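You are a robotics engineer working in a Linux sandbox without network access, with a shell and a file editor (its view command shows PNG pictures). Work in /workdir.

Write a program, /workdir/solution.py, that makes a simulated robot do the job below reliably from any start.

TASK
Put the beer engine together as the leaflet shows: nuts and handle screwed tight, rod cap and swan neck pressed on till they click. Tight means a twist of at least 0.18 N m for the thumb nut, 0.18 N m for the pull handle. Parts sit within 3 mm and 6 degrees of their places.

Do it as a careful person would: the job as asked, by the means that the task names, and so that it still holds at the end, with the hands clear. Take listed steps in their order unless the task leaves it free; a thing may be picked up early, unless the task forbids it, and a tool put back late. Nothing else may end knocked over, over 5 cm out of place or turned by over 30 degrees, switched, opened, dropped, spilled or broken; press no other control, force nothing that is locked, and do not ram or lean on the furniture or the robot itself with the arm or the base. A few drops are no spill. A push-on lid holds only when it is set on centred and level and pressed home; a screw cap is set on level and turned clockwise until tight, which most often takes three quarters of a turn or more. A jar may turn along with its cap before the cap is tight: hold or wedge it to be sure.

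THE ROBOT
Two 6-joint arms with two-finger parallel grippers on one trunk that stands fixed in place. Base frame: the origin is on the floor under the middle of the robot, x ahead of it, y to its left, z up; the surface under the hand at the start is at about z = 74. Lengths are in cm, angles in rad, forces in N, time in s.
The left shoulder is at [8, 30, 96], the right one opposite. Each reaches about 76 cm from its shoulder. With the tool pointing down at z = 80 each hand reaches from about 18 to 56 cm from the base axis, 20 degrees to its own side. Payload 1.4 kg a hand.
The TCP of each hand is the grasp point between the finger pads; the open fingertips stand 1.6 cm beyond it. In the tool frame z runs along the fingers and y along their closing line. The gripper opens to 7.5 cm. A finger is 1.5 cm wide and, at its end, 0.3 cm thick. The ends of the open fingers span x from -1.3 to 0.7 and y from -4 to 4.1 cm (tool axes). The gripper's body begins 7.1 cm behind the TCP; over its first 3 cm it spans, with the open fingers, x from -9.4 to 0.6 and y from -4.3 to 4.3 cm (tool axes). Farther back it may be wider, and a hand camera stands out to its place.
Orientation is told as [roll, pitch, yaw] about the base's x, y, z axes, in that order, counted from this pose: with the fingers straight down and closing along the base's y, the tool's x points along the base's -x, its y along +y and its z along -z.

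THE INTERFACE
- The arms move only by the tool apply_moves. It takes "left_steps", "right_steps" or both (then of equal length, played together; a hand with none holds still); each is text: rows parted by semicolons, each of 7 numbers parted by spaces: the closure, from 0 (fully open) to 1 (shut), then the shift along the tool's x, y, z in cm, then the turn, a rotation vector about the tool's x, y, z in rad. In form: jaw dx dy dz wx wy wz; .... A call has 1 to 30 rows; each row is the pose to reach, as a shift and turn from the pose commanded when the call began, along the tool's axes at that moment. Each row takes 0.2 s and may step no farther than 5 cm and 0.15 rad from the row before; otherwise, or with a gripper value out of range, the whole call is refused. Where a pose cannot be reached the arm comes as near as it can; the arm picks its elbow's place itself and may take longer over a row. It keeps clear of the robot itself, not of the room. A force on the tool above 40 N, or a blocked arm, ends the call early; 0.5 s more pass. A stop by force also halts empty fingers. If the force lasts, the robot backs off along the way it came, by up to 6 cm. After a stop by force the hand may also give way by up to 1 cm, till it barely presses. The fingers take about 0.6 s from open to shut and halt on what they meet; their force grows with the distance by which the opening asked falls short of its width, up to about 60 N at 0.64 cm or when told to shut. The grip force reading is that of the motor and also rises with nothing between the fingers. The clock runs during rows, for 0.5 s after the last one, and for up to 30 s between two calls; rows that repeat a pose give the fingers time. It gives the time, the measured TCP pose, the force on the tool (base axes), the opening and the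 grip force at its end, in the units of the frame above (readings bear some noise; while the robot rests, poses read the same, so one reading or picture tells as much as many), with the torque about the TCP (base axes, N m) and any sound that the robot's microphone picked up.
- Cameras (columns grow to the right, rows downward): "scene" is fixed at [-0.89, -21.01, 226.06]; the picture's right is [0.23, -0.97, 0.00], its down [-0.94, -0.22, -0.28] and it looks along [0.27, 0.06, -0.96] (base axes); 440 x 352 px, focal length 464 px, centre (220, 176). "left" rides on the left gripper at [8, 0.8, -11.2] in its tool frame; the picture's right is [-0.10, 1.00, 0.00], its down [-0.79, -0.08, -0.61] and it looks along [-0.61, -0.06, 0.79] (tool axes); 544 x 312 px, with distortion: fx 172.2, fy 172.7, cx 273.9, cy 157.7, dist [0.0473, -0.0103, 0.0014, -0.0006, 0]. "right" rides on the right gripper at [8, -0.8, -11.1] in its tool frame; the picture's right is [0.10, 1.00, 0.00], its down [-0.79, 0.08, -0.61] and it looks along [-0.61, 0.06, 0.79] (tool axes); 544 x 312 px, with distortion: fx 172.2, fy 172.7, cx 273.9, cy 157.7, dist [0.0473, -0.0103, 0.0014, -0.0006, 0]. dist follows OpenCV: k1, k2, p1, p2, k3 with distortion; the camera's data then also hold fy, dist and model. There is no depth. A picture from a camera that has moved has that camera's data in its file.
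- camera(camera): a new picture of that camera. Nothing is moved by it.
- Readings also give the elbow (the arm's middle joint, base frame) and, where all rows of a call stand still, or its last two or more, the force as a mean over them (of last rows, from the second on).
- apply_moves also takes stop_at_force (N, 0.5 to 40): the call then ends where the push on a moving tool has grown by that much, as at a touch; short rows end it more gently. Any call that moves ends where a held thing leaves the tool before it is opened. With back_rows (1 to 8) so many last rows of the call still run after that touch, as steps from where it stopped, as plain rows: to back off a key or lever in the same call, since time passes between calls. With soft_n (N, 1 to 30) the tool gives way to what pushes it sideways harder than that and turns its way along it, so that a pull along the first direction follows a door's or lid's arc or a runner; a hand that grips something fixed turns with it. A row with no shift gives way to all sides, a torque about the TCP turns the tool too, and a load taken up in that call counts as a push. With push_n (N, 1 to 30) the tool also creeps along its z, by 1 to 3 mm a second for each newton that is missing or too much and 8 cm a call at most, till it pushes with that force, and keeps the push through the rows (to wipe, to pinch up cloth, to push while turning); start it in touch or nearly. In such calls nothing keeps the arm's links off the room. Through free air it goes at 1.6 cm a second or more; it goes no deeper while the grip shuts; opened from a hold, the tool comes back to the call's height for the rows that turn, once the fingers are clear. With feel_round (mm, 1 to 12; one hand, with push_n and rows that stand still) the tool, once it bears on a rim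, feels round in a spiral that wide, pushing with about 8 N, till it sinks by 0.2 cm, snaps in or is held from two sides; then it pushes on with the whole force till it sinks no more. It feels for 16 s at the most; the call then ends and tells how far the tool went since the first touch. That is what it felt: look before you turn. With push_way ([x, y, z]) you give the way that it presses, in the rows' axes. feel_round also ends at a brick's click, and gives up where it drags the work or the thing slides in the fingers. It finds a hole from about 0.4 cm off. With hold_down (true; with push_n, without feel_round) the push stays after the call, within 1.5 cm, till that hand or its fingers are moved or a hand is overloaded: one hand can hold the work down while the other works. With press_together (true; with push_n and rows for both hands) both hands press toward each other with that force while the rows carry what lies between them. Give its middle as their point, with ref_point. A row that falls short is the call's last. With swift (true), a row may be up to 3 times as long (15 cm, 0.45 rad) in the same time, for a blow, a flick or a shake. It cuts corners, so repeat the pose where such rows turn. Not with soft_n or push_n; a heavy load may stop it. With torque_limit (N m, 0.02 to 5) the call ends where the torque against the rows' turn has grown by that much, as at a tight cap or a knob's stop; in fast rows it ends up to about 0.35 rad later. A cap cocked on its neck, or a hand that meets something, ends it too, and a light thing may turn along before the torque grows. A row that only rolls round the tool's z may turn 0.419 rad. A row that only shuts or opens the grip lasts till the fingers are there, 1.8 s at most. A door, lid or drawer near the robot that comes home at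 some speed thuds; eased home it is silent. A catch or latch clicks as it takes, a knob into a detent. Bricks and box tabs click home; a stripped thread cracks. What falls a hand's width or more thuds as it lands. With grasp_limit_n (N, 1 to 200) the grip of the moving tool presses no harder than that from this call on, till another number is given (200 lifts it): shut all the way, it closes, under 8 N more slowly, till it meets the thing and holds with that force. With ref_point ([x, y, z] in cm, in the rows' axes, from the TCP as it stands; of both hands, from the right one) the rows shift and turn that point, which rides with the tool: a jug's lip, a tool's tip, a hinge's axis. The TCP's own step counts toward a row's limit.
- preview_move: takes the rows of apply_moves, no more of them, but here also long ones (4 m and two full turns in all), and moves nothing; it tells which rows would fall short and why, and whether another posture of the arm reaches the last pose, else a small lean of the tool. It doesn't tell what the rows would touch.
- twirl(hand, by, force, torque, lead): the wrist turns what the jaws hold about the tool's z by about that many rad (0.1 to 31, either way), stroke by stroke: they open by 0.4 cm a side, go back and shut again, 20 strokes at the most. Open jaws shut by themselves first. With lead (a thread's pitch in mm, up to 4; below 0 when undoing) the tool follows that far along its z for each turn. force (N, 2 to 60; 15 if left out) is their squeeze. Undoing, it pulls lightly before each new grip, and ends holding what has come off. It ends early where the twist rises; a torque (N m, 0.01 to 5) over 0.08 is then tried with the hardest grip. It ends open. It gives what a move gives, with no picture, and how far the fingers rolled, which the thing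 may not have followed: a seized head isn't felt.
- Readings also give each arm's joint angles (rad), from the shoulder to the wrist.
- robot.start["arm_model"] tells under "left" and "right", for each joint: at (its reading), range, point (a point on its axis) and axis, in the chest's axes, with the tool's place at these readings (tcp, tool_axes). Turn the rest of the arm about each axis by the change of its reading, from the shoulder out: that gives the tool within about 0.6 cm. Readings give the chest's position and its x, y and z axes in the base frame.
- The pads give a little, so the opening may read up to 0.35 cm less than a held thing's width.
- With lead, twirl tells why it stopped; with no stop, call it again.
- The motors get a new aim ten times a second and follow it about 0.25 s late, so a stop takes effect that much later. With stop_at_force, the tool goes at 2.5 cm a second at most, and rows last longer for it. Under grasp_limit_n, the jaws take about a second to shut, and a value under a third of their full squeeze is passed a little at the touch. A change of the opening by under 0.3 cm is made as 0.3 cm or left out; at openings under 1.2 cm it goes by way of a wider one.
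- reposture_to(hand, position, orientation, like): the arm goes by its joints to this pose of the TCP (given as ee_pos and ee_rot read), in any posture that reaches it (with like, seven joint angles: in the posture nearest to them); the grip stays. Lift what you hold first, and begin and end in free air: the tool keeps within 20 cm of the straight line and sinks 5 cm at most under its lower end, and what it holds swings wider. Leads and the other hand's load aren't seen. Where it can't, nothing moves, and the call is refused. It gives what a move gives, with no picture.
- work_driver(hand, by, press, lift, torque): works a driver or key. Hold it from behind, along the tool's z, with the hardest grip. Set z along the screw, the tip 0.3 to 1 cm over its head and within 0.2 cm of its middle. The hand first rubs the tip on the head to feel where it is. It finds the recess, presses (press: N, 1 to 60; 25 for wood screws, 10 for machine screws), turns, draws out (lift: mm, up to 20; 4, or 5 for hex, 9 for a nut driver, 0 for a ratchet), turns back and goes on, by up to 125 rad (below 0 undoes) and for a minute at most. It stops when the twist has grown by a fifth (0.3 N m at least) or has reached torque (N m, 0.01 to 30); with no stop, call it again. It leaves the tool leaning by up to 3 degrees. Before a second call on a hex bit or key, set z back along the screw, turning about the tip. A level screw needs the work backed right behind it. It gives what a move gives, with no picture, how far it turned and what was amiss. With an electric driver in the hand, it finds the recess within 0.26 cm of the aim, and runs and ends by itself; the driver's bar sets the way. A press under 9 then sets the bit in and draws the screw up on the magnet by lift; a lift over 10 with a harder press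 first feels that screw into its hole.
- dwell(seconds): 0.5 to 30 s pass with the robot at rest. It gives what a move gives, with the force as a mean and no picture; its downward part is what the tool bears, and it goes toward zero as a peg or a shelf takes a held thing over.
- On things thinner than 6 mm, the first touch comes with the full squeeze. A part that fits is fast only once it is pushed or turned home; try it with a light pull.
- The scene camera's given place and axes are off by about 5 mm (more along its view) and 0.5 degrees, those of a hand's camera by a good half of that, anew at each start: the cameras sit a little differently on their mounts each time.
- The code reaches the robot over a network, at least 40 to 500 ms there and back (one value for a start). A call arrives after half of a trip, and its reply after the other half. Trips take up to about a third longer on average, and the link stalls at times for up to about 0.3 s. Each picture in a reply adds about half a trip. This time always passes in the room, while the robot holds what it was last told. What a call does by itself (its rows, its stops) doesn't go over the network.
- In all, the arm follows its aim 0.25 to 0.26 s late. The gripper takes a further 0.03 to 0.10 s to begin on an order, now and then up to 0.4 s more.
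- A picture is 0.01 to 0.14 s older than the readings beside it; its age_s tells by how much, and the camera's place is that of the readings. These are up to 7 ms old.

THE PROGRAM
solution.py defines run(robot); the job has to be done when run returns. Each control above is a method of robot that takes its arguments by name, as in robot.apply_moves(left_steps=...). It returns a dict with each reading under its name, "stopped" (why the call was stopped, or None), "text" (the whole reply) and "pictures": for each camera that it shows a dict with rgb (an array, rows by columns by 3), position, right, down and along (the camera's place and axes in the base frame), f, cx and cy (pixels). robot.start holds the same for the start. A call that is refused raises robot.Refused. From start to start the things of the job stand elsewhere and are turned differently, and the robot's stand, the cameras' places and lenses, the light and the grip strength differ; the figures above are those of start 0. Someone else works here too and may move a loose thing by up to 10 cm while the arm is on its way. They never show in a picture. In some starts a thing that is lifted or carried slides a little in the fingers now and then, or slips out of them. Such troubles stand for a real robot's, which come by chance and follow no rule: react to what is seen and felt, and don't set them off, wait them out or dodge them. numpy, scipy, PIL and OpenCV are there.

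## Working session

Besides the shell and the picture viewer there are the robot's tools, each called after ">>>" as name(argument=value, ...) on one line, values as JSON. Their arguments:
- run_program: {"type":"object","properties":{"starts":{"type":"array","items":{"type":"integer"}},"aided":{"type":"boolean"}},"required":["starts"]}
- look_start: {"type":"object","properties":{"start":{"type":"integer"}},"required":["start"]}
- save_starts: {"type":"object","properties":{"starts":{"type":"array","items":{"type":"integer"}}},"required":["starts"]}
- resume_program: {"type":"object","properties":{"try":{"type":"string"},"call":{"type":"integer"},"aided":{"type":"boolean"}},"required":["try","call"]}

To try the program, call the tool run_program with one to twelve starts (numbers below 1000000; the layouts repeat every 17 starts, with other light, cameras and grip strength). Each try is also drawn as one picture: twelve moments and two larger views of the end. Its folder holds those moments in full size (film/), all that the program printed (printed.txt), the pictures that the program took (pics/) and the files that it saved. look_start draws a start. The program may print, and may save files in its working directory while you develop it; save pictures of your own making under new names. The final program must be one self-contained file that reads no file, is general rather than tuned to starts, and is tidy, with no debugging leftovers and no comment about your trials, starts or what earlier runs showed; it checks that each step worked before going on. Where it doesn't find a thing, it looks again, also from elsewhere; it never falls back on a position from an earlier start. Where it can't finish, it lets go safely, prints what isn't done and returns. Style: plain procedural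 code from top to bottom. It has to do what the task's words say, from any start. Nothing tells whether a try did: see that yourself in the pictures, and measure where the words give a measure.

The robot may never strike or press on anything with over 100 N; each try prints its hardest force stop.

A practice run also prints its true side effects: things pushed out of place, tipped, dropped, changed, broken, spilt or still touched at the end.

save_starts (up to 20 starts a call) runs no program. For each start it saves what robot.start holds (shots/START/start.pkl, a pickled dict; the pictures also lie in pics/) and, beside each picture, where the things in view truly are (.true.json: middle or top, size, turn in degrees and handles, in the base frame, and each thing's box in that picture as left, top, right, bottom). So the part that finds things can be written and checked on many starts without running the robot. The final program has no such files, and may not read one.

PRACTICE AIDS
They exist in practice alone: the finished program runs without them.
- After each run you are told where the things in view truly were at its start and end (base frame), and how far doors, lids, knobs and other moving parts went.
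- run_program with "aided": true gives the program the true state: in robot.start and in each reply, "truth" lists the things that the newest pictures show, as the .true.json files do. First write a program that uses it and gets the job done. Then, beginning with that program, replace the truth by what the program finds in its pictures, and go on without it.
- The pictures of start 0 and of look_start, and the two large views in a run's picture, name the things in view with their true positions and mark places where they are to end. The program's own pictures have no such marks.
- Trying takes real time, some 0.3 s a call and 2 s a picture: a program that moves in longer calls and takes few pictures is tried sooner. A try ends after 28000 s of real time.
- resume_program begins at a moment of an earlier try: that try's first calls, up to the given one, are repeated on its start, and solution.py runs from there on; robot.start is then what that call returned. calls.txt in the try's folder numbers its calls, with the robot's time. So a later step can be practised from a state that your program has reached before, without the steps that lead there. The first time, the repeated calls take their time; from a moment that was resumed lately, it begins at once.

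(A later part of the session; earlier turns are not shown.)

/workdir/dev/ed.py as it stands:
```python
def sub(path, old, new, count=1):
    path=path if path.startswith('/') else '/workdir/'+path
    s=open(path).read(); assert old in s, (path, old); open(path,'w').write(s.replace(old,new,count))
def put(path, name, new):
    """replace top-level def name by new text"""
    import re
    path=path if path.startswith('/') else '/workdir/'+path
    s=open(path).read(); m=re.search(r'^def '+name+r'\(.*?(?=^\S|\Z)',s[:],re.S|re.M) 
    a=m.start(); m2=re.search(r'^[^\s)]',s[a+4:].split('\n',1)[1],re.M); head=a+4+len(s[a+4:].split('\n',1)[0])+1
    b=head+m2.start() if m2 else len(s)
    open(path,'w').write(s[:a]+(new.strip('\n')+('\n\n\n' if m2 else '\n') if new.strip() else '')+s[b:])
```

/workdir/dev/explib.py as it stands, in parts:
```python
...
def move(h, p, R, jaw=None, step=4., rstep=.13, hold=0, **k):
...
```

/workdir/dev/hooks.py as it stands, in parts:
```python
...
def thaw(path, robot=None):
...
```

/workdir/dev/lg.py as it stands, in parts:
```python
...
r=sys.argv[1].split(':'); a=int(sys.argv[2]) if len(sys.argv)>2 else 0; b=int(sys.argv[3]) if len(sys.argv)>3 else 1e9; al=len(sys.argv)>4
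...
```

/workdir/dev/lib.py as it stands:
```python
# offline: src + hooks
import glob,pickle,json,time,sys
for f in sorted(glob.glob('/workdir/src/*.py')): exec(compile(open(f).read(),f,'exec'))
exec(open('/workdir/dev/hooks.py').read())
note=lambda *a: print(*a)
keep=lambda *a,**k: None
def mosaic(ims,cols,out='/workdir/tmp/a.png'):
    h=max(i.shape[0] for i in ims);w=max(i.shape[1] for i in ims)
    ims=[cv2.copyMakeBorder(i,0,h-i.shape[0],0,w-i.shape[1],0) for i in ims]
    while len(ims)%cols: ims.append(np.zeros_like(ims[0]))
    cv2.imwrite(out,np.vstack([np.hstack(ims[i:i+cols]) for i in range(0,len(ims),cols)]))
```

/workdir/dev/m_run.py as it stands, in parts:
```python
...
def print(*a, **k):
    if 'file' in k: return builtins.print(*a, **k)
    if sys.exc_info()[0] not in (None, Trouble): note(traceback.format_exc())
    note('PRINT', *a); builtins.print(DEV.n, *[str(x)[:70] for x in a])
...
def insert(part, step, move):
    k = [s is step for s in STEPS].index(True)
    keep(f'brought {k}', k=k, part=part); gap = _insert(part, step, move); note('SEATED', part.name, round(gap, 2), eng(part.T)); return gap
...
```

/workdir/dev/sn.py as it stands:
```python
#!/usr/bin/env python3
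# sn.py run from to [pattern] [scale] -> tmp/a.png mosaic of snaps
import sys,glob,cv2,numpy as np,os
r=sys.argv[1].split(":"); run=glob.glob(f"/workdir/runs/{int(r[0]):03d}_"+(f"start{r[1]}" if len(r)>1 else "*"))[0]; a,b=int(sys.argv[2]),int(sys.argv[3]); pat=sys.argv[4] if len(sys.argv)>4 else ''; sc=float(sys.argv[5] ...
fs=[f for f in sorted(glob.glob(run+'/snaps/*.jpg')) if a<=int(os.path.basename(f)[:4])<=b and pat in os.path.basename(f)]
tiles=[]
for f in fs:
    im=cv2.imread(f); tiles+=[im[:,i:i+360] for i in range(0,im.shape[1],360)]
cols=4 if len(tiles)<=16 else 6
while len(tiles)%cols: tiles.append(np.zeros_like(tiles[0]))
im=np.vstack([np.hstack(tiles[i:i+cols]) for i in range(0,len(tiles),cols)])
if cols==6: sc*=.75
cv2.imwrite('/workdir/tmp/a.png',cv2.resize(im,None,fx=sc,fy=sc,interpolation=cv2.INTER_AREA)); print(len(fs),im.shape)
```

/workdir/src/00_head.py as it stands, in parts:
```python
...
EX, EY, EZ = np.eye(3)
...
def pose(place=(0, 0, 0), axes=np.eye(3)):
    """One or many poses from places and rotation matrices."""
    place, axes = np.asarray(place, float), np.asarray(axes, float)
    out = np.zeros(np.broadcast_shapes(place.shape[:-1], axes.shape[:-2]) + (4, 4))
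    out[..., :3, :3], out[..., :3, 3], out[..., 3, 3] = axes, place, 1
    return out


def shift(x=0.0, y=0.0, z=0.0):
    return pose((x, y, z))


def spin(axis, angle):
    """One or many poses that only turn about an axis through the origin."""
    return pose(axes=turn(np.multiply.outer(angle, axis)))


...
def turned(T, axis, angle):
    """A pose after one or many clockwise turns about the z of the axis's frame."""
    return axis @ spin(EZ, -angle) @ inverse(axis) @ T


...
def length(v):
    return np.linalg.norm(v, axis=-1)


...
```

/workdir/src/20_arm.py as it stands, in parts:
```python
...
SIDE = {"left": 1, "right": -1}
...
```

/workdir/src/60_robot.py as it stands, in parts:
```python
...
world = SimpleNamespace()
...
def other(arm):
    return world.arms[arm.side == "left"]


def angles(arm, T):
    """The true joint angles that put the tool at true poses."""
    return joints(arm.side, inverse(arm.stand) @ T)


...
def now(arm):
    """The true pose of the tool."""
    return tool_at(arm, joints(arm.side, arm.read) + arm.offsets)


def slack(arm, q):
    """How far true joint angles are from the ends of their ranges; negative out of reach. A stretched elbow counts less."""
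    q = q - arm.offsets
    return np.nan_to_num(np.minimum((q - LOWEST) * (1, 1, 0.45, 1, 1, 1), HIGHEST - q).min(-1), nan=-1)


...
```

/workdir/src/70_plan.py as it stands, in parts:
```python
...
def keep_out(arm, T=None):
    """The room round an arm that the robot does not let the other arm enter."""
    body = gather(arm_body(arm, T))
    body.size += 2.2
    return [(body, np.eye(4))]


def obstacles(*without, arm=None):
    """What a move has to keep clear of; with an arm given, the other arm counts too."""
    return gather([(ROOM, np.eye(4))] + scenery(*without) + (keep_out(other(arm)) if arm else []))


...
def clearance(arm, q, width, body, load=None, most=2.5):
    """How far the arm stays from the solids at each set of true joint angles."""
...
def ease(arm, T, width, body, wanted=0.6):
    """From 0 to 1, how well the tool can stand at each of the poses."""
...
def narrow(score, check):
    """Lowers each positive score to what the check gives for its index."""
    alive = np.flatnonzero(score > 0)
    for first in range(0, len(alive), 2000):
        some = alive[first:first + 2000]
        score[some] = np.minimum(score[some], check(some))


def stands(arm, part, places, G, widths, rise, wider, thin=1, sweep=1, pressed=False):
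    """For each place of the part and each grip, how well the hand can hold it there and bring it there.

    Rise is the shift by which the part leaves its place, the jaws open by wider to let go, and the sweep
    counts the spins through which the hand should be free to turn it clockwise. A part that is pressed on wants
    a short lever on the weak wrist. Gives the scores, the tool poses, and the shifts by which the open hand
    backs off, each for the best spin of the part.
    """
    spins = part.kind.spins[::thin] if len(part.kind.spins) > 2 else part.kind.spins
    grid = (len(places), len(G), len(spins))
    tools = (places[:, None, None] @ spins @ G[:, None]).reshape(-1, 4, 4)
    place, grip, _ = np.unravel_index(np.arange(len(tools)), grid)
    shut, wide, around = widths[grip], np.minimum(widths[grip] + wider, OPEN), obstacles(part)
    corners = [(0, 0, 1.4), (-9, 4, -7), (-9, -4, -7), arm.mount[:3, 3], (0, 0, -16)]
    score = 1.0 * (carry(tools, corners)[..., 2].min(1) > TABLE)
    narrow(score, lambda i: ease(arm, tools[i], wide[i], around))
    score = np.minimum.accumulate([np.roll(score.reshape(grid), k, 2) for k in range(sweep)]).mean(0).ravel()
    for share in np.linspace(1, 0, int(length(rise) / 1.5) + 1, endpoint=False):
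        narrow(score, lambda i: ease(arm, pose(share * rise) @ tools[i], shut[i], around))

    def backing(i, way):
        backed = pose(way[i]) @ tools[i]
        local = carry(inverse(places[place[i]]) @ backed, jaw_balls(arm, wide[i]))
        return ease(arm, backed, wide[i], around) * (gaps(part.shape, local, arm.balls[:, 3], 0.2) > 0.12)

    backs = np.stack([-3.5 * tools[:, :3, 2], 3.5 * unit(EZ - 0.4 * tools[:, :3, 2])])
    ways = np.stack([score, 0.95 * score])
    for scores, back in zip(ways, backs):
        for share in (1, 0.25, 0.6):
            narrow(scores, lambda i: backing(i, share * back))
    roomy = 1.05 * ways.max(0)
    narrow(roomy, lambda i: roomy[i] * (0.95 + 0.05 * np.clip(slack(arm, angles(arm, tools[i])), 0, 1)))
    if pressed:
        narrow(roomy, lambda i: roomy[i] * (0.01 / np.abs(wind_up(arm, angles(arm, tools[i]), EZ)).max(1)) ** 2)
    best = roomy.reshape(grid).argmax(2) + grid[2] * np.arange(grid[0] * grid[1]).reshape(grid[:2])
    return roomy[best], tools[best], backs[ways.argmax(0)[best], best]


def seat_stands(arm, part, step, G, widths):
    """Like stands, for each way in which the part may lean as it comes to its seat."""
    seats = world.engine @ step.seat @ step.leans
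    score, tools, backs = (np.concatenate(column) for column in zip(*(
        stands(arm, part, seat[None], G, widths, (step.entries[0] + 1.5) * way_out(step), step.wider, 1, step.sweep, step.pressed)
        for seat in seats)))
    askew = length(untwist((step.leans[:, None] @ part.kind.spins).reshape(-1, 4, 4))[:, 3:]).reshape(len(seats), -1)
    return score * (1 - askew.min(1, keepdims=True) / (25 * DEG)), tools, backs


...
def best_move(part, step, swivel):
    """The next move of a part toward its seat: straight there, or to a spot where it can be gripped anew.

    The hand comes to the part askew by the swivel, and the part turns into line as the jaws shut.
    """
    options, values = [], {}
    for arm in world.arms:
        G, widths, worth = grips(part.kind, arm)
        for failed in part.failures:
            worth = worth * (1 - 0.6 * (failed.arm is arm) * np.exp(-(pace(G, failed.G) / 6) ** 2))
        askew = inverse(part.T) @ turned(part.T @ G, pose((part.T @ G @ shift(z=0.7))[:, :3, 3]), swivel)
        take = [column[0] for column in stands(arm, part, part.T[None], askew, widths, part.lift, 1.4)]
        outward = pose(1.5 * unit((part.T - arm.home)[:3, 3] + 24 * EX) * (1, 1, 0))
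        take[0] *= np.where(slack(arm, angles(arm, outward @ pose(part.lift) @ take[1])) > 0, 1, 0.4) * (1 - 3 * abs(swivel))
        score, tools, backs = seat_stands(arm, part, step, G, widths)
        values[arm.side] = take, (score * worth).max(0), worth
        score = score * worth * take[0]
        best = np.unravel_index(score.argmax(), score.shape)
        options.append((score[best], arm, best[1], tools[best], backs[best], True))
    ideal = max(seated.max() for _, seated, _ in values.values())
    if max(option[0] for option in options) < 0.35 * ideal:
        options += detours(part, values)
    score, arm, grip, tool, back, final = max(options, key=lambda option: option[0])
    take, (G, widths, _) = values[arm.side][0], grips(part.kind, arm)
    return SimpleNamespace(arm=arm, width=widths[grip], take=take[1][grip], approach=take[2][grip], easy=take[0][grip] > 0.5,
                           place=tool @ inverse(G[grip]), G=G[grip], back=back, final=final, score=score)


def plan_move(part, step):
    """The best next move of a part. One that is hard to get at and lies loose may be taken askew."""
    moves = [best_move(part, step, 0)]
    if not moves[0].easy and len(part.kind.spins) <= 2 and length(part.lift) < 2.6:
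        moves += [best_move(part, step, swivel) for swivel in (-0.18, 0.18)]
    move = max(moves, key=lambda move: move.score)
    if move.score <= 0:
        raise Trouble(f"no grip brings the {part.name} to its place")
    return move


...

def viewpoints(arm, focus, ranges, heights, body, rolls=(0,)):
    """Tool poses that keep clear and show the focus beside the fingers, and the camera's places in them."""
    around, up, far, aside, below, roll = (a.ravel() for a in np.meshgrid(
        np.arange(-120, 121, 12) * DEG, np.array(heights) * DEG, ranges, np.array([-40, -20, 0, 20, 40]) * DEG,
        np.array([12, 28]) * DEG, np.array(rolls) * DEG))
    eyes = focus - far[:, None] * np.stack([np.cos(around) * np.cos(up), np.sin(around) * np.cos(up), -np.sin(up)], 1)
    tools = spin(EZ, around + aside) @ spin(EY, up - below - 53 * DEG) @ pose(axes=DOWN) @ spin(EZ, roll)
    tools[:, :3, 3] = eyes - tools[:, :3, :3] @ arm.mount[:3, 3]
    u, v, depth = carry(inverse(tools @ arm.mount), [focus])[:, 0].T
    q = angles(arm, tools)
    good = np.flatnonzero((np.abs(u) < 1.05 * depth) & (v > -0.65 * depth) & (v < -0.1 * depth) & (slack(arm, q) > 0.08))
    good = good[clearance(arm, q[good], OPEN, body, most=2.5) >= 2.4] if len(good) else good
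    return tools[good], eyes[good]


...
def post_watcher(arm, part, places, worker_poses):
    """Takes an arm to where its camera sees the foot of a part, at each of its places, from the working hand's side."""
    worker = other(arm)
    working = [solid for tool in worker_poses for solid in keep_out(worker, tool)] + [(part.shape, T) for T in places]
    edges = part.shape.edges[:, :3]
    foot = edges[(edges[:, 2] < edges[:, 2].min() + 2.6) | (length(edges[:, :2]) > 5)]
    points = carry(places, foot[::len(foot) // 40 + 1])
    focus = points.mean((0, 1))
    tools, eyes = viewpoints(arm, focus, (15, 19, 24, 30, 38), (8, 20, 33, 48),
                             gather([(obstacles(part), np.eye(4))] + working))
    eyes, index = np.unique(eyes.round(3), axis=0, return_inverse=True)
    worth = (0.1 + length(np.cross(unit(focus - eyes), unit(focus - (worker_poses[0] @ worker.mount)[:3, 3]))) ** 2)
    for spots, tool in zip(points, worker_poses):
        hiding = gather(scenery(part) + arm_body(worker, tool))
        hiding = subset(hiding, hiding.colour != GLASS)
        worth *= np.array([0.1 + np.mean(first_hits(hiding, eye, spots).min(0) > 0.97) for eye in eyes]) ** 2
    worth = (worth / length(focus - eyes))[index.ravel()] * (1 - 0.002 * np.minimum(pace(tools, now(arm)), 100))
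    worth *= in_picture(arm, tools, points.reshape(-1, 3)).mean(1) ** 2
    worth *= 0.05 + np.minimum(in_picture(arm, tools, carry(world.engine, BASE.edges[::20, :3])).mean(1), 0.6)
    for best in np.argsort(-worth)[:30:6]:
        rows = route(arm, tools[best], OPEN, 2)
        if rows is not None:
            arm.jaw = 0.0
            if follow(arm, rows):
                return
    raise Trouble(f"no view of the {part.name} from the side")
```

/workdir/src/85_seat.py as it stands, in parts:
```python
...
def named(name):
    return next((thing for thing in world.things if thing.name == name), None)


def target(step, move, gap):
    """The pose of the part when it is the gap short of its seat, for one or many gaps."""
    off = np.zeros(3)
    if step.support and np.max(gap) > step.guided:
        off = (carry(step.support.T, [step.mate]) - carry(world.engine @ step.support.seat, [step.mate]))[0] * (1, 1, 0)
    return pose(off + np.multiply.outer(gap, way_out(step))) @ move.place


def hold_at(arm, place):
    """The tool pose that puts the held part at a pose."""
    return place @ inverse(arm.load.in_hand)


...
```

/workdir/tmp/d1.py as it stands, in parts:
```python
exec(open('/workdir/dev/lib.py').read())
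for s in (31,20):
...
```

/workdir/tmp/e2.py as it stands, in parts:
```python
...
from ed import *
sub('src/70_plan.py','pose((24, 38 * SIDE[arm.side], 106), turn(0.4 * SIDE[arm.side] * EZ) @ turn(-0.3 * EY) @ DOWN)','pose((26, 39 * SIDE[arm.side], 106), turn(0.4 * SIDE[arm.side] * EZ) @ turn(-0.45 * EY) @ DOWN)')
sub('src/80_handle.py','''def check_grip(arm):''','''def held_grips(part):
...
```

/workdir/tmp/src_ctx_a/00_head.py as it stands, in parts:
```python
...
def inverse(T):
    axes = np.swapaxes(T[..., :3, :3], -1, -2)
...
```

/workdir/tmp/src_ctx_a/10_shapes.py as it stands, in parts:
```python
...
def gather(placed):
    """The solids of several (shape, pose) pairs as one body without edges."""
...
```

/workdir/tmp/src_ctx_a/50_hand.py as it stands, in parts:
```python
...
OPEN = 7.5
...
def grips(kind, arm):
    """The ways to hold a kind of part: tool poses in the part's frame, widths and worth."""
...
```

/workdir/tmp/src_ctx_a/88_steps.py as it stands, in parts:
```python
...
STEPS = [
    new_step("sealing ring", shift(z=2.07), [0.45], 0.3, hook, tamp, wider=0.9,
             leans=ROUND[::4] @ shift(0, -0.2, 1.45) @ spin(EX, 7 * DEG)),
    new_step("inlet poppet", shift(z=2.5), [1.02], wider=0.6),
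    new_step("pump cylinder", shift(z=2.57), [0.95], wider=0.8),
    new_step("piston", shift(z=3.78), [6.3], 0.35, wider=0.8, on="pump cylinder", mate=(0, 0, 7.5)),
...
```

```bash
cd /workdir && cat src/30_vision.py
```

```text
# ---------------------------------------------------------------- pictures

def smoothed(rgb):
    return cv2.GaussianBlur(rgb.astype("f4"), (0, 0), 0.7) + 8


def prepare(picture):
    """A picture with its lens, its told pose and its colour gradients."""
    tone = 16 * np.sqrt(smoothed(picture["rgb"]))
    gx = cv2.Scharr(tone, -1, 1, 0, scale=1 / 32)
    gy = cv2.Scharr(tone, -1, 0, 1, scale=1 / 32)
    xx, xy, yy = (gx * gx).sum(2), (gx * gy).sum(2), (gy * gy).sum(2)
    grain = float(np.percentile(xx + yy, 35))
    slant = np.dstack([xx - yy, 2 * xy]) / (xx + yy + 8 * grain + 3)[..., None]
    axes = Rotation.from_matrix(np.stack([picture[k] for k in ("right", "down", "along")], 1)).as_matrix()
    return SimpleNamespace(
        rgb=picture["rgb"], gx=np.int16(64 * gx), gy=np.int16(64 * gy), grain=grain, slant=slant,
        size=np.array(tone.shape[1::-1]), T=pose(picture["position"], axes),
        focal=np.float32([picture["f"], picture.get("fy", picture["f"])]),
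        centre=np.float32([picture["cx"], picture["cy"]]) - 0.5, dist=np.float32(picture.get("dist", np.zeros(5))))


def lens(view, local):
    """Pixels of points given in the camera's frame; points out of sight land far outside."""
    z = np.maximum(local[..., 2], 1e-3)
    x, y = local[..., 0] / z, local[..., 1] / z
    r = x * x + y * y
    k1, k2, p1, p2, k3 = view.dist
    gain = 1 + r * (k1 + r * (k2 + r * k3))
    bent = np.stack([x * gain + 2 * p1 * x * y + p2 * (r + 2 * x * x),
                     y * gain + p1 * (r + 2 * y * y) + 2 * p2 * x * y], -1)
    return np.where((r < 3.6)[..., None], bent * view.focal + view.centre, -999)


def project(view, points):
    camera = view.T.astype(points.dtype)
    return lens(view, (points - camera[:3, 3]) @ camera[:3, :3])


def inside(view, pixels, border=2):
    return np.all((pixels >= border) & (pixels <= view.size - 1 - border), -1)


def sample(image, pixels):
    """Image values at pixels given as rows x columns x 2."""
    return cv2.remap(image, pixels.astype("f4"), None, cv2.INTER_LINEAR)


def seen_edges(view, body, T, cover=None):
    """The edge points of a shape that this view shows: index, place, pixel and normal in the picture."""
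    eye = view.T[:3, 3]
    points, tangents, real = outline(body, carry(inverse(T), [eye])[0])
    points, tangents = carry(T, points), tangents @ T[:3, :3].T
    pixels = project(view, points)
    run = project(view, points + 0.02 * tangents) - pixels
    depth = length(points - eye)
    keep = np.flatnonzero(real & inside(view, pixels, 3) & (length(run) * depth > 0.006 * view.focal[0]))
    if len(keep):
        hits = first_hits(gather([(body, T)]), eye, points[keep], -0.02).min(0)
        if cover is not None:
            hits = np.minimum(hits, first_hits(cover, eye, points[keep], 0.1).min(0) + 0.25 / depth[keep])
        keep = keep[hits > 1 - 0.03 / depth[keep]]
    return keep, points[keep], pixels[keep], unit(run[keep]) @ np.array([[0, 1], [-1, 0]])


def find_edges(view, pixels, normals, reach):
    """Looks along each normal for the picture's edge; gives its offset in pixels and a weight."""
    offsets = np.arange(-np.ceil(2 * reach) - 1, np.ceil(2 * reach) + 2) / 2
    tangents = normals @ np.array([[0, 1], [-1, 0]])
    spots = pixels[:, None] + offsets[:, None] * normals[:, None]
    gx, gy = (sum(sample(g, spots + s * tangents[:, None]) / 192 for s in (-1, 0, 1)) for g in (view.gx, view.gy))
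    across = np.sum((gx * normals[:, :1, None] + gy * normals[:, 1:, None]) ** 2, 2)
    along = np.sum((gx * tangents[:, :1, None] + gy * tangents[:, 1:, None]) ** 2, 2)
    power = np.sqrt(across)
    left, middle, right = power[:, :-2], power[:, 1:-1], power[:, 2:]
    clear = (np.maximum(across - 3 * along, 0) / (across + 5 * view.grain + 3))[:, 1:-1]
    merit = clear * ((middle >= left) & (middle > right)) * middle ** 0.3 * np.exp(-(offsets[1:-1] / reach) ** 2)
    pick = np.arange(len(pixels)), merit.argmax(1)
    curve = np.minimum(left - 2 * middle + right, -1e-6)[pick]
    found = offsets[1:-1][pick[1]] + np.clip(0.25 * (left - right)[pick] / curve, -0.25, 0.25)
    return found, clear[pick] * (merit[pick] > 0)


def pixel_slopes(view, points, pixels, frame):
    """How the pixels move with a shift and turn of the points in the frame's axes (n x 2 x 6)."""
    axes = frame[:3, :3].T
    moves = np.concatenate([np.broadcast_to(axes[:, None], (3,) + points.shape),
                            np.cross(axes[:, None], points - frame[:3, 3])])
    return np.moveaxis(project(view, points + 1e-4 * moves) - pixels, 0, -1) / 1e-4


def agreement(view, pixels, normals, blur=0.0):
    """How well the picture's edges run across the normals at these pixels, from -1 to 1 each."""
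    field = cv2.GaussianBlur(view.slant, (0, 0), blur) if blur else view.slant
    doubled = np.stack([normals[..., 0] ** 2 - normals[..., 1] ** 2, 2 * normals[..., 0] * normals[..., 1]], -1)
    return np.sum(sample(field, pixels) * doubled, -1)


def moved(T, frame, step):
    """A pose after a shift and turn that are given in the frame."""
    return frame @ twist(step) @ inverse(frame) @ T


def refine(pairs, frame, start, reaches):
    """Moves shapes onto the edges of pictures by robust least squares.

    Each pair is a view, the solids that may hide things in it, a shape, its pose and its play. The
    unknowns x have a standard normal prior, and move the shape against that view by play @ x in the frame.
    """
    x = np.array(start, float)
    for reach in reaches:
        rows = [np.zeros((0, len(x) + 3))]
        for number, (view, cover, body, T, play) in enumerate(pairs):
            _, points, pixels, normals = seen_edges(view, body, moved(T, frame, play @ x), cover)
            if len(points):
                slope = pixel_slopes(view, points, pixels, frame @ pose((play @ x)[:3]))
                rows.append(np.column_stack([np.einsum("ni,nij->nj", normals, slope) @ play,
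                                             *find_edges(view, pixels, normals, reach), [number] * len(points)]))
        rows = np.vstack(rows)
        A, (offsets, clear, owner), step = rows[:, :-3], rows[:, -3:].T, 0 * x
        for scale in (0.7 * reach, 0.45 * reach, 0.3 * reach):
            weights = 0.6 * clear / (1 + ((offsets - A @ step) / scale) ** 2) ** 2 / max(1, reach / 2) ** 2
            known = A.T @ (A * weights[:, None]) + np.eye(len(x))
            step = np.linalg.solve(known, A.T @ (weights * offsets) - x)
        x += step
    support = np.bincount(owner.astype(int), clear * np.exp(-((offsets - A @ step) / 0.9) ** 2), len(pairs))
    counts = np.bincount(owner.astype(int), minlength=len(pairs))
    return SimpleNamespace(x=x, doubt=np.linalg.inv(known), counts=counts, scores=support / (counts + 8),
                           count=counts.sum(), score=support.sum() / (counts.sum() + 8))


def ray_play(view, body, T, frame):
    """A shift along the sight line that stands for the doubt about how large a shape looks."""
    way = carry(T, [body.edges[:, :3].mean(0)])[0] - view.T[:3, 3]
    return np.r_[0.07 * way @ frame[:3, :3] / np.ptp(body.edges[:, :3], axis=0).max(), 0, 0, 0]


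def fit(sights, body, T, frame, play, tries=3, loose=False):
    """Searches the prior's range for the pose that suits the (view, cover) pairs best and refines it.

    A loose fit does not trust the shape's apparent size. The result holds the play that is left.
    """
    play = np.diag(play)[:, np.array(play) > 0] if np.ndim(play) == 1 else play
    n, seen = play.shape[1], []
    for view, cover in sights:
        _, points, pixels, normals = seen_edges(view, body, T, cover)
        thin = slice(None, None, len(points) // 250 + 1)
        if len(points):
            seen.append((view, points[thin], normals[thin],
                         pixel_slopes(view, points[thin], pixels[thin], frame) @ play))
    starts = [np.zeros(n)]
    sway = max([np.median(length(np.einsum("ni,nij->nj", normals, slope))) for _, _, normals, slope in seen] + [0])
    if sway > 0.8 and tries > 1:
        chance = np.random.default_rng(0)
        crowd = chance.normal(0, 1.2, (900, n))
        for blur, scatter in ((min(sway / 4, 3), 0.4), (min(sway / 8, 2), 0.2), (0.7, 0)):
            moves = moved(np.eye(4), frame, crowd @ play.T)
            merit = np.hstack([agreement(view, project(view, carry(moves, points)), normals, blur)
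                               for view, points, normals, _ in seen]).mean(1)
            best = crowd[np.argsort(-merit * np.exp(-0.01 * np.sum(crowd ** 2, 1)))[:60]]
            crowd = np.vstack([best, np.repeat(best, 12, 0) + chance.normal(0, scatter, (720, n))])
        for x in best:
            apart = [np.sqrt(np.mean((seen[0][3] @ (x - other)) ** 2)) for other in starts[1:]]
            if len(starts) < tries and min(apart + [9]) > 1.5:
                starts.append(x)
    pairs = [(view, cover, body, T, np.hstack([play, np.outer(ray_play(view, body, T, frame), loose * own)]))
             for (view, cover), own in zip(sights, np.eye(len(sights)))]
    found = max((refine(pairs, frame, np.r_[x, np.zeros(len(sights))], (4, 2.5, 1.6)) for x in starts),
                key=lambda f: f.score * np.exp(-0.01 * f.x @ f.x))
    found = refine(pairs, frame, found.x, (1.6, 1.4))
    found.T, found.play = moved(T, frame, play @ found.x[:n]), play @ np.linalg.cholesky(found.doubt[:n, :n])
    return found
```

```bash
cd /workdir && python3 dev/sn.py 47:29 1033 1052 "" 0.8 && python3 -c "
import cv2;print(cv2.imread('/workdir/tmp/a.png').shape)"
```

```text
7 (1080, 1440, 3)
(864, 1152, 3)
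```

View /workdir/tmp/a.png

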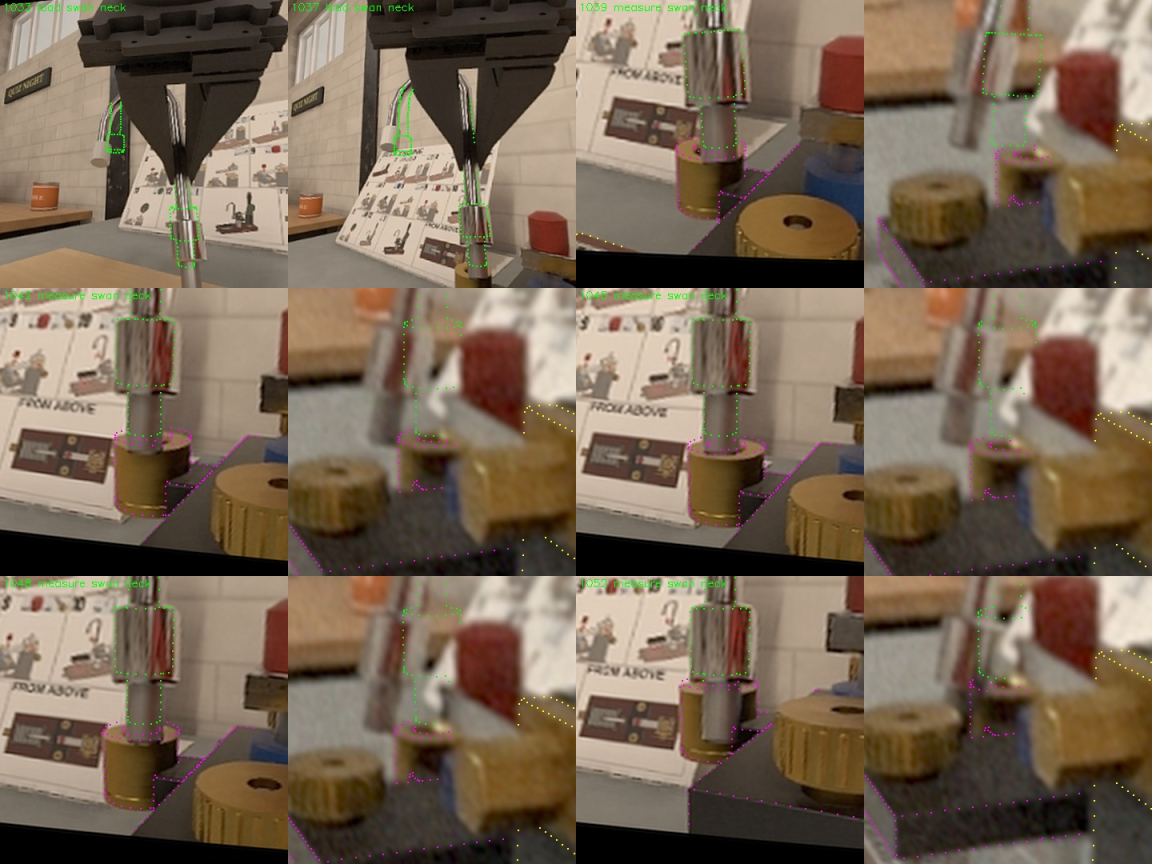

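```bash
cd /workdir && python3 dev/lg.py 47:29 1028 1033 all | cut -c1-150; cat > tmp/sl.py <<'E'
import glob,re
import numpy as np
for f in sorted(glob.glob('/workdir/runs/04[0-7]_*/log.txt')):
    last=None
    for l in open(f):
        m=re.search(r'\[(\d+) .*INHAND ([a-z ]+) \[(.*?)\] \[(.*?)\]',l)
        if m:
            t=np.array(m[3].split(),float); r=np.array(m[4].split(),float)
            if np.linalg.norm(t)>0.55 or abs(r[1])>6: print(f.split('/')[-2],m[1],m[2],t,r)
E
python3 tmp/sl.py; grep -c "left the tool" runs/047_*/log.txt
```

```text
== 047_start29
1028 sight .34 [131] stand [-.21 -.22 .06] e-t [-.04 .06 -.1] tt 3 z [74.2, 91.1]
1029  . l 3 at [-32.13 -5.09 6.67] F [-1 1 -1] w 2.24 
1030  . l 1 at [-32.08 -5.1 6.54] F [2 0 -1] w 2.24 
1031  . l 1 {'grasp_limit_n': 55} at [-32.15 -5.11 6.51] F [0 1 1] w .91 
1032  . l 4 at [-32.21 -5.4 10.38] F [3 0 -4] w .88 
1033 load .19 [132] e-t [.6 .1 1.44] tt 23 z [76.4, 93.3]
047_start17 853 pivot pin [ 0.16  0.02 -0.82] [  0.1 -12.4   0.3]
047_start17 1074 drip catcher [ 0.47 -0.05 -0.57] [ 1.1 -0.4 -0.8]
047_start20 708 rocker arm [ 0.43 -0.    0.48] [ 0.4 -0.4  0. ]
047_start26 169 pump cylinder [0.75 0.06 0.52] [-0.4  2.   0.6]
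047_start26 276 cylinder head [0.34 0.02 0.6 ] [-0.1  4.9 -0.3]
047_start26 1105 drip catcher [ 0.12  0.02 -0.19] [ 0.5 16.  -1.4]
047_start26 1238 drip catcher [-0.3  -0.01  0.48] [ 1.  -1.1 -1.1]
047_start26 1407 drip catcher [ 0.97 -0.02 -0.48] [ 1.   1.2 -0.8]
047_start29 1039 swan neck [0.99 0.2  0.73] [-0.   8.3 -3. ]
047_start29 1077 swan neck [1.44 0.23 0.88] [-2.5 12.9 -3.7]
047_start31 1603 rocker arm [-0.14  0.    0.14] [-0.   6.2 -0.1]
047_start32 1227 drip catcher [-0.58  0.06  0.73] [ 2.3 -1.9 -0.7]
047_start33 146 pump cylinder [-0.51  0.05 -0.51] [-0.5 -1.9  0.5]
047_start33 263 piston [ 0.44  0.03 -0.91] [-0.  26.6 -0.1]
047_start33 416 piston [-0.76 -0.04  0.71] [  0.3 -15.5   0.3]
047_start33 1406 pull handle [ 0.25 -0.   -0.51] [-0.2 10.8 -0.7]
runs/047_start17/log.txt:0
runs/047_start19/log.txt:0
runs/047_start20/log.txt:0
runs/047_start21/log.txt:0
runs/047_start24/log.txt:4
runs/047_start26/log.txt:4
runs/047_start27/log.txt:0
runs/047_start28/log.txt:4
runs/047_start29/log.txt:2
runs/047_start31/log.txt:2
runs/047_start32/log.txt:0
runs/047_start33/log.txt:2
```

```bash
cd /workdir && cat > tmp/nv.py <<'E'
exec(open('/workdir/dev/lib.py').read())
_vp=viewpoints
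def viewpoints(*a,**k):
    r=_vp(*a,**k); print('  viewpoints',len(r[0])); return r
_route=route
def route(arm,goal,*a):
    r=_route(arm,goal,*a); q=angles(arm,goal[None]); print('  route',goal[:3,3],r is not None,clearance(arm,q,OPEN,gather(keep_out(other(arm)))),'start gap',clearance(arm,angles(arm,now(arm)[None]),OPEN,obstacles(arm=arm))); return r
follow=lambda arm,rows: True
for s,n in [(19,799),(32,256),(32,294),(32,332)]:
    fs=[f for f in sorted(glob.glob(f'/workdir/runs/047_start{s}/ck/*_trouble.pkl')) if int(f.split('/')[-1][:4])>=n]
    d=thaw(fs[0]); part=d['part']; step=STEPS[d['k']]; step.support=named(step.on); move=part.move; arm=move.arm
    first=step.entries[0]; places = target(step, move, [first, 0, first + 1.5]); tools = hold_at(arm, places)
    print(s,fs[0][-17:],part.name,arm.side,tools[1][:3,3],tools[1][:3,2])
    try: post_watcher(other(arm), part, places[:2], [*tools, pose(move.back) @ tools[1]])
    except Exception as e: print(repr(e))
E
OMP_NUM_THREADS=1 python3 tmp/nv.py; python3 dev/lg.py 47:32 218 383 | grep "PLAN\|PRINT"
```

```text
19 /0799_trouble.pkl swan neck left [51.83 21.17 90.87] [ 0.41  0.7  -0.58]
  viewpoints 0
Trouble('no view of the swan neck from the side')
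32 /0256_trouble.pkl inlet poppet left [ 61.63 -11.55  79.93] [ 0.42 -0.72 -0.56]
  viewpoints 361
  route [ 52.58 -24.83  85.52] True [2.5] start gap [2.5]
32 /0301_trouble.pkl inlet poppet right [ 61.67 -11.95  80.  ] [ 0.41 -0.49 -0.77]
  viewpoints 0
Trouble('no view of the inlet poppet from the side')
32 /0332_trouble.pkl inlet poppet right [ 61.64 -11.92  80.  ] [ 0.41 -0.49 -0.77]
  viewpoints 0
Trouble('no view of the inlet poppet from the side')
218 PLAN inlet poppet left score .17 final True width 1.28 tilt 60 az -60 G [-1.05 . 3.29]
256 PRINT inlet poppet: the left arm cannot reach
259 PRINT inlet poppet: no clear way for the left arm
273 PLAN inlet poppet left score .11 final False width 1.28 tilt 10 az -45 G [-.3 . 3.42]
288 PLAN inlet poppet right score .24 final True width 1.28 tilt 40 az -50 G [.66 . 3.5]
301 PRINT inlet poppet: no view of the inlet poppet from the side
303 PRINT inlet poppet: no view of the inlet poppet from the side
318 PLAN inlet poppet right score .04 final True width 1.28 tilt 40 az -50 G [.66 . 3.5]
330 PRINT inlet poppet: no view of the inlet poppet from the side
332 PRINT inlet poppet: no view of the inlet poppet from the side
346 PLAN inlet poppet left score .02 final True width 1.28 tilt 60 az -60 G [-1.05 . 3.29]
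383 PLAN pump cylinder right score 1.00 final True width 5.44 tilt 70 az -25 G [-.73 . 6.85]
```

```bash
cd /workdir && python3 - <<'E'
import sys; sys.path.insert(0,'dev')
from ed import *
f='src/70_plan.py'
sub(f,'(15, 19, 24, 30, 38), (8, 20, 33, 48),','(15, 19, 24, 30, 37, 44, 52), (8, 20, 33, 48),')
sub(f,'''def stands(arm, part, places, G, widths, rise, wider, thin=1, sweep=1, pressed=False):
    """For each place of the part and each grip, how well the hand can hold it there and bring it there.

    Rise is the shift by which the part leaves its place, the jaws open by wider to let go, and the sweep
    counts the spins through which the hand should be free to turn it clockwise. A part that is pressed on wants
    a short lever on the weak wrist. Gives the scores, the tool poses, and the shifts by which the open hand
    backs off, each for the best spin of the part.
    """''','''def stands(arm, part, places, G, widths, rise, wider, thin=1, step=None):
    """For each place of the part and each grip, how well the hand can hold it there and bring it there.

    Rise is the shift by which the part leaves its place, and the jaws open by wider to let go. For a step, the hand
    should leave room for the other to watch, be free to turn a threaded part, and press with a short lever on its weak
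    wrist. Gives the scores, the tool poses and the shifts by which the open hand backs off, each for the part's best spin.
    """''')
sub(f,'for k in range(sweep)]','for k in range(step.sweep if step else 1)]')
sub(f,'''    if pressed:
        narrow(''','''    if step:
        roomy *= 1 - 0.8 * np.maximum(SIDE[arm.side] * tools[:, 1, 2], 0) ** 2
    if step and step.pressed:
        narrow(''')
sub(f,'step.wider, 1, step.sweep, step.pressed)','step.wider, 1, step)')
E
OMP_NUM_THREADS=1 python3 tmp/nv.py; cat > tmp/d1.py <<'E'
exec(open('/workdir/dev/lib.py').read())
d=thaw(glob.glob('/workdir/runs/047_start31/ck/*before_13.pkl')[0]); part=named('pump clip'); step=STEPS[13]
arm=world.arms[1]
G, widths, worth = grips(part.kind, arm)
for swivel in (-.3,-.18,.18,.3):
    askew = inverse(part.T) @ turned(part.T @ G, pose((part.T @ G @ shift(z=0.7))[:, :3, 3]), swivel)
    tools=part.T@askew
    e=ease(arm,tools,widths+1.4,obstacles(part)); e2=ease(arm,shift(z=2.5)@tools,widths,obstacles(part))
    take = [c[0] for c in stands(arm, part, part.T[None], askew, widths, part.lift, 1.4)]
    print(swivel,(slack(arm,angles(arm,tools))>0.02).sum(),(e>0).sum(),e.max(),np.minimum(e,e2).max(),take[0].max())
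E
OMP_NUM_THREADS=1 python3 tmp/d1.py
```

```text
19 /0799_trouble.pkl swan neck left [51.83 21.17 90.87] [ 0.41  0.7  -0.58]
  viewpoints 81
  route [ 32.79  -8.93 105.22] True [2.5] start gap [2.5]
32 /0256_trouble.pkl inlet poppet left [ 61.63 -11.55  79.93] [ 0.42 -0.72 -0.56]
  viewpoints 636
  route [ 52.58 -24.83  85.52] True [2.5] start gap [2.5]
32 /0301_trouble.pkl inlet poppet right [ 61.67 -11.95  80.  ] [ 0.41 -0.49 -0.77]
  viewpoints 131
  route [58.24 17.73 88.76] True [2.5] start gap [2.5]
32 /0332_trouble.pkl inlet poppet right [ 61.64 -11.92  80.  ] [ 0.41 -0.49 -0.77]
  viewpoints 131
  route [58.24 17.73 88.76] True [2.5] start gap [2.5]
-0.3 82 0 0.0 0.0 0.0
-0.18 70 0 0.0 0.0 0.0
0.18 30 0 0.0 0.0 0.0
0.3 37 3 0.5022910487398832 0.5022910487398832 0.5026986021247053
```

```bash
cd /workdir && python3 - <<'E'
import sys; sys.path.insert(0,'dev')
from ed import *
f='src/70_plan.py'
sub(f,'(1 - 3 * abs(swivel))','(1 - 1.5 * abs(swivel))')
sub(f,'''    if not moves[0].easy and len(part.kind.spins) <= 2 and length(part.lift) < 2.6:
        moves += [best_move(part, step, swivel) for swivel in (-0.18, 0.18)]
''','''    for swivel in (0.15, 0.27, 0.38):
        if not any(move.easy for move in moves) and len(part.kind.spins) <= 2 and length(part.lift) < 2.6:
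            moves += [best_move(part, step, swivel), best_move(part, step, -swivel)]
''')
E
cat > tmp/d1.py <<'E'
exec(open('/workdir/dev/lib.py').read())
d=thaw(glob.glob('/workdir/runs/047_start31/ck/*before_13.pkl')[0]); part=named('pump clip'); step=STEPS[13]
arm=world.arms[1]; T0=part.T; r=np.random.default_rng(0)
G, widths, worth = grips(part.kind, arm)
for k in range(12):
  dxy=r.normal((0.1,-.3),.4); part.T=pose((*dxy,0))@T0@spin(EZ,r.normal(0,.03)); out=[]
  for swivel in (0,.15,.27,.38,.5):
    askew = inverse(part.T) @ turned(part.T @ G, pose((part.T @ G @ shift(z=0.7))[:, :3, 3]), swivel)
    out.append(stands(arm, part, part.T[None], askew, widths, part.lift, 1.4)[0].max())
  print(dxy,np.array(out))
E
OMP_NUM_THREADS=1 python3 tmp/d1.py
```

```text
[ 0.15 -0.35] [0.   0.   0.   0.64 0.85]
[ 0.14 -0.51] [0.   0.   0.   0.66 0.86]
[0.62 0.08] [0.   0.   0.   0.66 0.85]
[-0.41 -0.55] [0.   0.31 0.46 0.79 0.94]
[-0.83 -0.39] [0.   0.15 0.75 0.92 1.01]
[-0.19 -0.52] [0.   0.   0.43 0.78 0.93]
[0.26 0.12] [0.   0.08 0.   0.7  0.88]
[ 0.65 -0.57] [0.   0.   0.   0.48 0.78]
[ 0.46 -0.26] [0.   0.   0.   0.69 0.87]
[-0.27 -0.48] [0.   0.27 0.33 0.76 0.92]
[-0.3  -0.38] [0.   0.   0.47 0.79 0.94]
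[ 0.32 -0.21] [0.   0.   0.   0.63 0.84]
```

```bash
cd /workdir && python3 dev/lg.py 47:32 1258 1500 | grep -v "^[0-9]* sight" | cut -c1-170 | head -70
```

```text
== 047_start32
1258 CHECK drip catcher [-11.31 -.03 2.14] z[.1 -.] yaw0.1 sc [.45 .57] e-t [-.02 .16 -.08] tt 0 z [76.2, 78.2]
1258 STEP 12 swan neck (534, 306)
1258 PLAN swan neck right score .93 final True width .88 tilt 55 az 60 G [.87 -.5 6.58]
1269 load .32 [70] e-t [.08 .55 .67] tt 3 z [77.7, 94.6]
1272 load .34 [70] e-t [.33 -.21 .2] tt 4 z [87.2, 104.3]
1274 INHAND swan neck [-.53 -.04 -.14] [.8 -1.5 .4]
1274 m [-4.38 -.4 13.73] z[-1.1 .2] yaw-1.2 sc [.46 .34 .31 .46 .38 .43] e-t [.2 .01 .11] tt 4 z [87.2, 104.3] | sup [.02 -. 9.75] z[. -.1] yaw-.2
1277 m [-4.57 -.28 12.54] z[-.1 .5] yaw-.4 sc [.44 .28 .3 .46 .43 .44] e-t [.21 .05 .19] tt 4 z [86.1, 103.1] | sup [.06 -.01 9.73] z[.1 -.1] yaw-.3
1280 m [-4.52 .07 12.59] z[.1 .] yaw-.2 sc [.45 .29 .33 .46 .42 .46] e-t [.29 -.03 .14] tt 3 z [86.2, 103.1] | sup [.07 -. 9.73] z[.1 -.2] yaw-.4
1284 m [-4.75 .17 11.31] z[1. -.6] yaw-1.3 sc [.41 .27 .32 .46 .4 .45] e-t [.35 -.03 .22] tt 3 z [85.0, 101.8] | sup [.09 -.01 9.73] z[.1 -.2] yaw-.4
1296 m [-4.76 .19 10.99] z[1.5 -.9] yaw1.5 sc [.43 .31 .34 .45 .41 .47] e-t [.28 .01 .21] tt 2 z [84.7, 101.5] | sup [.11 . 9.72] z[.1 -.2] yaw-.4
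1296 SEATED swan neck .23 [-4.76 .19 10.99] z[1.5 -.9] yaw1.5
1301  . r 2 at [-3.29 -1.04 15.9] F [1 0 20] w .9 heard: snap
1304 m [-4.46 -.13 10.66] z[.6 -.1] yaw5.2 sc [.4 .04 .31 .45 .48 .48] e-t [.06 .02 -.06] tt 0 z [84.8, 101.3] | sup [.12 .02 9.71] z[. -.2] yaw-.3
1309 CHECK swan neck [-4.74 -.21 10.77] z[2.8 4.] yaw7.0 sc [.59 .26] e-t [.48 -.03 .17] tt 0 z [84.8, 101.3]
1309 STEP 13 pump clip (534, 312)
1309 PLAN pump clip right score .21 final True width 6.86 tilt 35 az -0 G [-. -2.27 3.86]
1319 load .54 [118] e-t [.01 -.43 .04] tt 0 z [76.3, 84.8]
1322 load .49 [118] e-t [.33 -.28 -.16] tt 1 z [94.3, 102.9]
1324 INHAND pump clip [-.19 .01 -.11] [-1.5 2.1 -1.6]
1324 m [8.15 -.54 20.21] z[.4 2.4] yaw3.5 sc [.41 .48 .35 .46 .43 .33] e-t [.08 .03 -.16] tt 1 z [94.3, 102.9] | sup [8.53 .02 13.57] z[. -.] yaw-.1
1327 m [8.62 -.04 18.74] z[-.1 .2] yaw1.9 sc [.43 .42 .46 .47 .27 .34] e-t [.22 .02 -.16] tt 1 z [92.8, 101.4] | sup [8.56 .02 13.59] z[. -.1] yaw-.3
1330 m [8.64 .03 19.12] z[-.1 -.2] yaw1.0 sc [.41 .42 .42 .47 .27 .33] e-t [.26 .02 -.09] tt 2 z [93.1, 101.7] | sup [8.53 .02 13.61] z[. -.1] yaw-.2
1334 m [8.78 -.29 17.64] z[-.2 -.1] yaw-5.0 sc [.43 .42 .42 .47 .41 .3] e-t [-.04 -.12 -.07] tt 1 z [91.6, 100.1] | sup [8.55 .03 13.61] z[. -.1] yaw-.2
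1337 m [8.4 -.2 17.21] z[.1 -.] yaw-1.1 sc [.44 .36 .39 .47 .42 .37] e-t [-.05 -.12 .] tt 1 z [91.1, 99.7] | sup [8.54 .04 13.61] z[. -.1] yaw-.1
1340 m [8.56 -.03 17.45] z[-.2 -.] yaw-.1 sc [.42 .38 .41 .47 .45 .37] e-t [-.08 -.08 .05] tt 1 z [91.3, 99.9] | sup [8.53 .03 13.6] z[. -.1] yaw-.1
1345 m [8.55 -.21 16.14] z[-.2 .2] yaw3.8 sc [.42 .43 .32 .48 .45 .33] e-t [-.15 -.02 .14] tt 1 z [89.9, 98.5] | sup [8.52 .02 13.61] z[.1 -.1] yaw-.2
1353 m [8.55 -.06 16.11] z[.2 -.2] yaw0.5 sc [.41 .43 .36 .48 .37 .35] e-t [-.13 -.01 .1] tt 1 z [90.0, 98.5] | sup [8.53 .02 13.62] z[.1 -.1] yaw-.5
1353 SEATED pump clip .2 [8.55 -.06 16.11] z[.2 -.2] yaw0.5
1358 CHECK pump clip [8.68 .1 16.21] z[-1.3 -5.6] yaw-.5 sc [.49 .49] e-t [-.06 -.01 -.01] tt 6 z [89.9, 98.7]
1358 STEP 14 pull handle (534, 318)
1358 PLAN pull handle right score 1.10 final True width 3.64 tilt 65 az 30 G [-.72 . 13.51]
1362 PRINT pull handle: the pull handle is not where it was
1380  . r 5 at [21.28 -28.04 28.12] F [-2 0 0] w 7.5 heard: thud, thud, thud
1394 engine seen left None
1394 engine seen left None
1394 rank 14 pull handle [57.9 -56.7 85.3] tilt 0 yaw -131 merit .48 sure True err [. -.4 -.2] tt 0 yaw -97.0 [.48 .48 .47 .21 .12 .08 .04]
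1400 rank 3 pull handle [58.4 -56.3 85.5] tilt 0 yaw 44 merit .37 sure True err [.5 . .] tt 0 yaw -97.0 [.37 .36 .2 .15 .13 .12 .1]
1400  own [.02 -.1 -.] .56 .052
1400  own [-.4 -.16 -.26] .68 .034
1400  own [-.23 -.72 .01] .58 .045
1400 AGAIN pull handle [58.4 -56.3 85.5] tilt 0 yaw 44 merit .37 sure True err [.5 . .] tt 0 yaw -97.0 placed False
1400 PLAN pull handle right score 1.10 final True width 3.64 tilt 65 az 30 G [-.72 . 13.51]
1410 load .56 [147] e-t [.26 -.06 .13] tt 0 z [78.5, 97.5]
1413 load .61 [144] e-t [.05 -.37 .07] tt 3 z [94.4, 113.7]
1415 engine seen right None
1415 INHAND pull handle [.26 .03 .04] [-.1 -.3 .1]
1415 m [8.29 .8 20.68] z[1.2 -2.4] yaw119.9 sc [. .61 . .33 .62 .29] e-t [.12 -.33 -.01] tt 3 z [94.4, 113.7] | sup [8.53 .03 13.63] z[.1 -.1] yaw-.3
1418 m [8.45 .34 19.33] z[.5 -.6] yaw120.3 sc [. .58 . .33 .61 .29] e-t [.14 -.27 .05] tt 1 z [93.2, 112.2] | sup [8.53 .05 13.64] z[.1 -.1] yaw-.2
1421 m [8.6 -.01 19.02] z[-.1 -.1] yaw120.0 sc [.02 .6 . .33 .61 .31] e-t [.08 -.14 .04] tt 0 z [92.9, 111.9] | sup [8.53 .05 13.64] z[.1 -.1] yaw-.1
1427 m [8.75 .07 17.83] z[-.4 .4] yaw119.9 sc [.03 .61 . .33 .56 .32] e-t [.04 -.13 .05] tt 1 z [91.7, 110.8] | sup [8.54 -. 13.63] z[. -.1] yaw-.1
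1427 SEATED pull handle .71 [8.75 .07 17.83] z[-.4 .4] yaw119.9
1436 m [8.65 .14 17.86] z[-.5 .2] yaw120.0 sc [.04 .61 . .33 .56 .34] e-t [.08 -.12 .08] tt 0 z [91.7, 110.8] | sup [8.54 .02 13.65] z[. -.1] yaw0.1
1440 CHECK pull handle [8.6 -.03 17.72] z[.2 .1] yaw120.0 sc [.54 .59] e-t [.01 -.08 -.05] tt 0 z [91.7, 110.7]
1453 CHECK pull handle [8.44 -.08 17.35] z[.2 .2] yaw120.0 sc [.49 .69] e-t [-.04 -.03 -.12] tt 0 z [91.4, 110.4]
1465 CHECK pull handle [8.52 -.04 17.08] z[.1 .1] yaw120.0 sc [.46 .68] e-t [-.03 -.08 -.19] tt 0 z [91.2, 110.2]
1468  . r 5 {'torque_limit': .3} at [8.85 -.63 30.92] F [0 0 0] w 3.63 stopped in row 4 (right hand): the torque grew by the amount asked; the commanded pose is now the m
1473 CHECK pull handle [8.83 .14 17.28] z[-.1 -.1] yaw120.0 sc [.53 .67] e-t [.13 -.36 .] tt 0 z [91.2, 110.2]
1473 PRINT done
```

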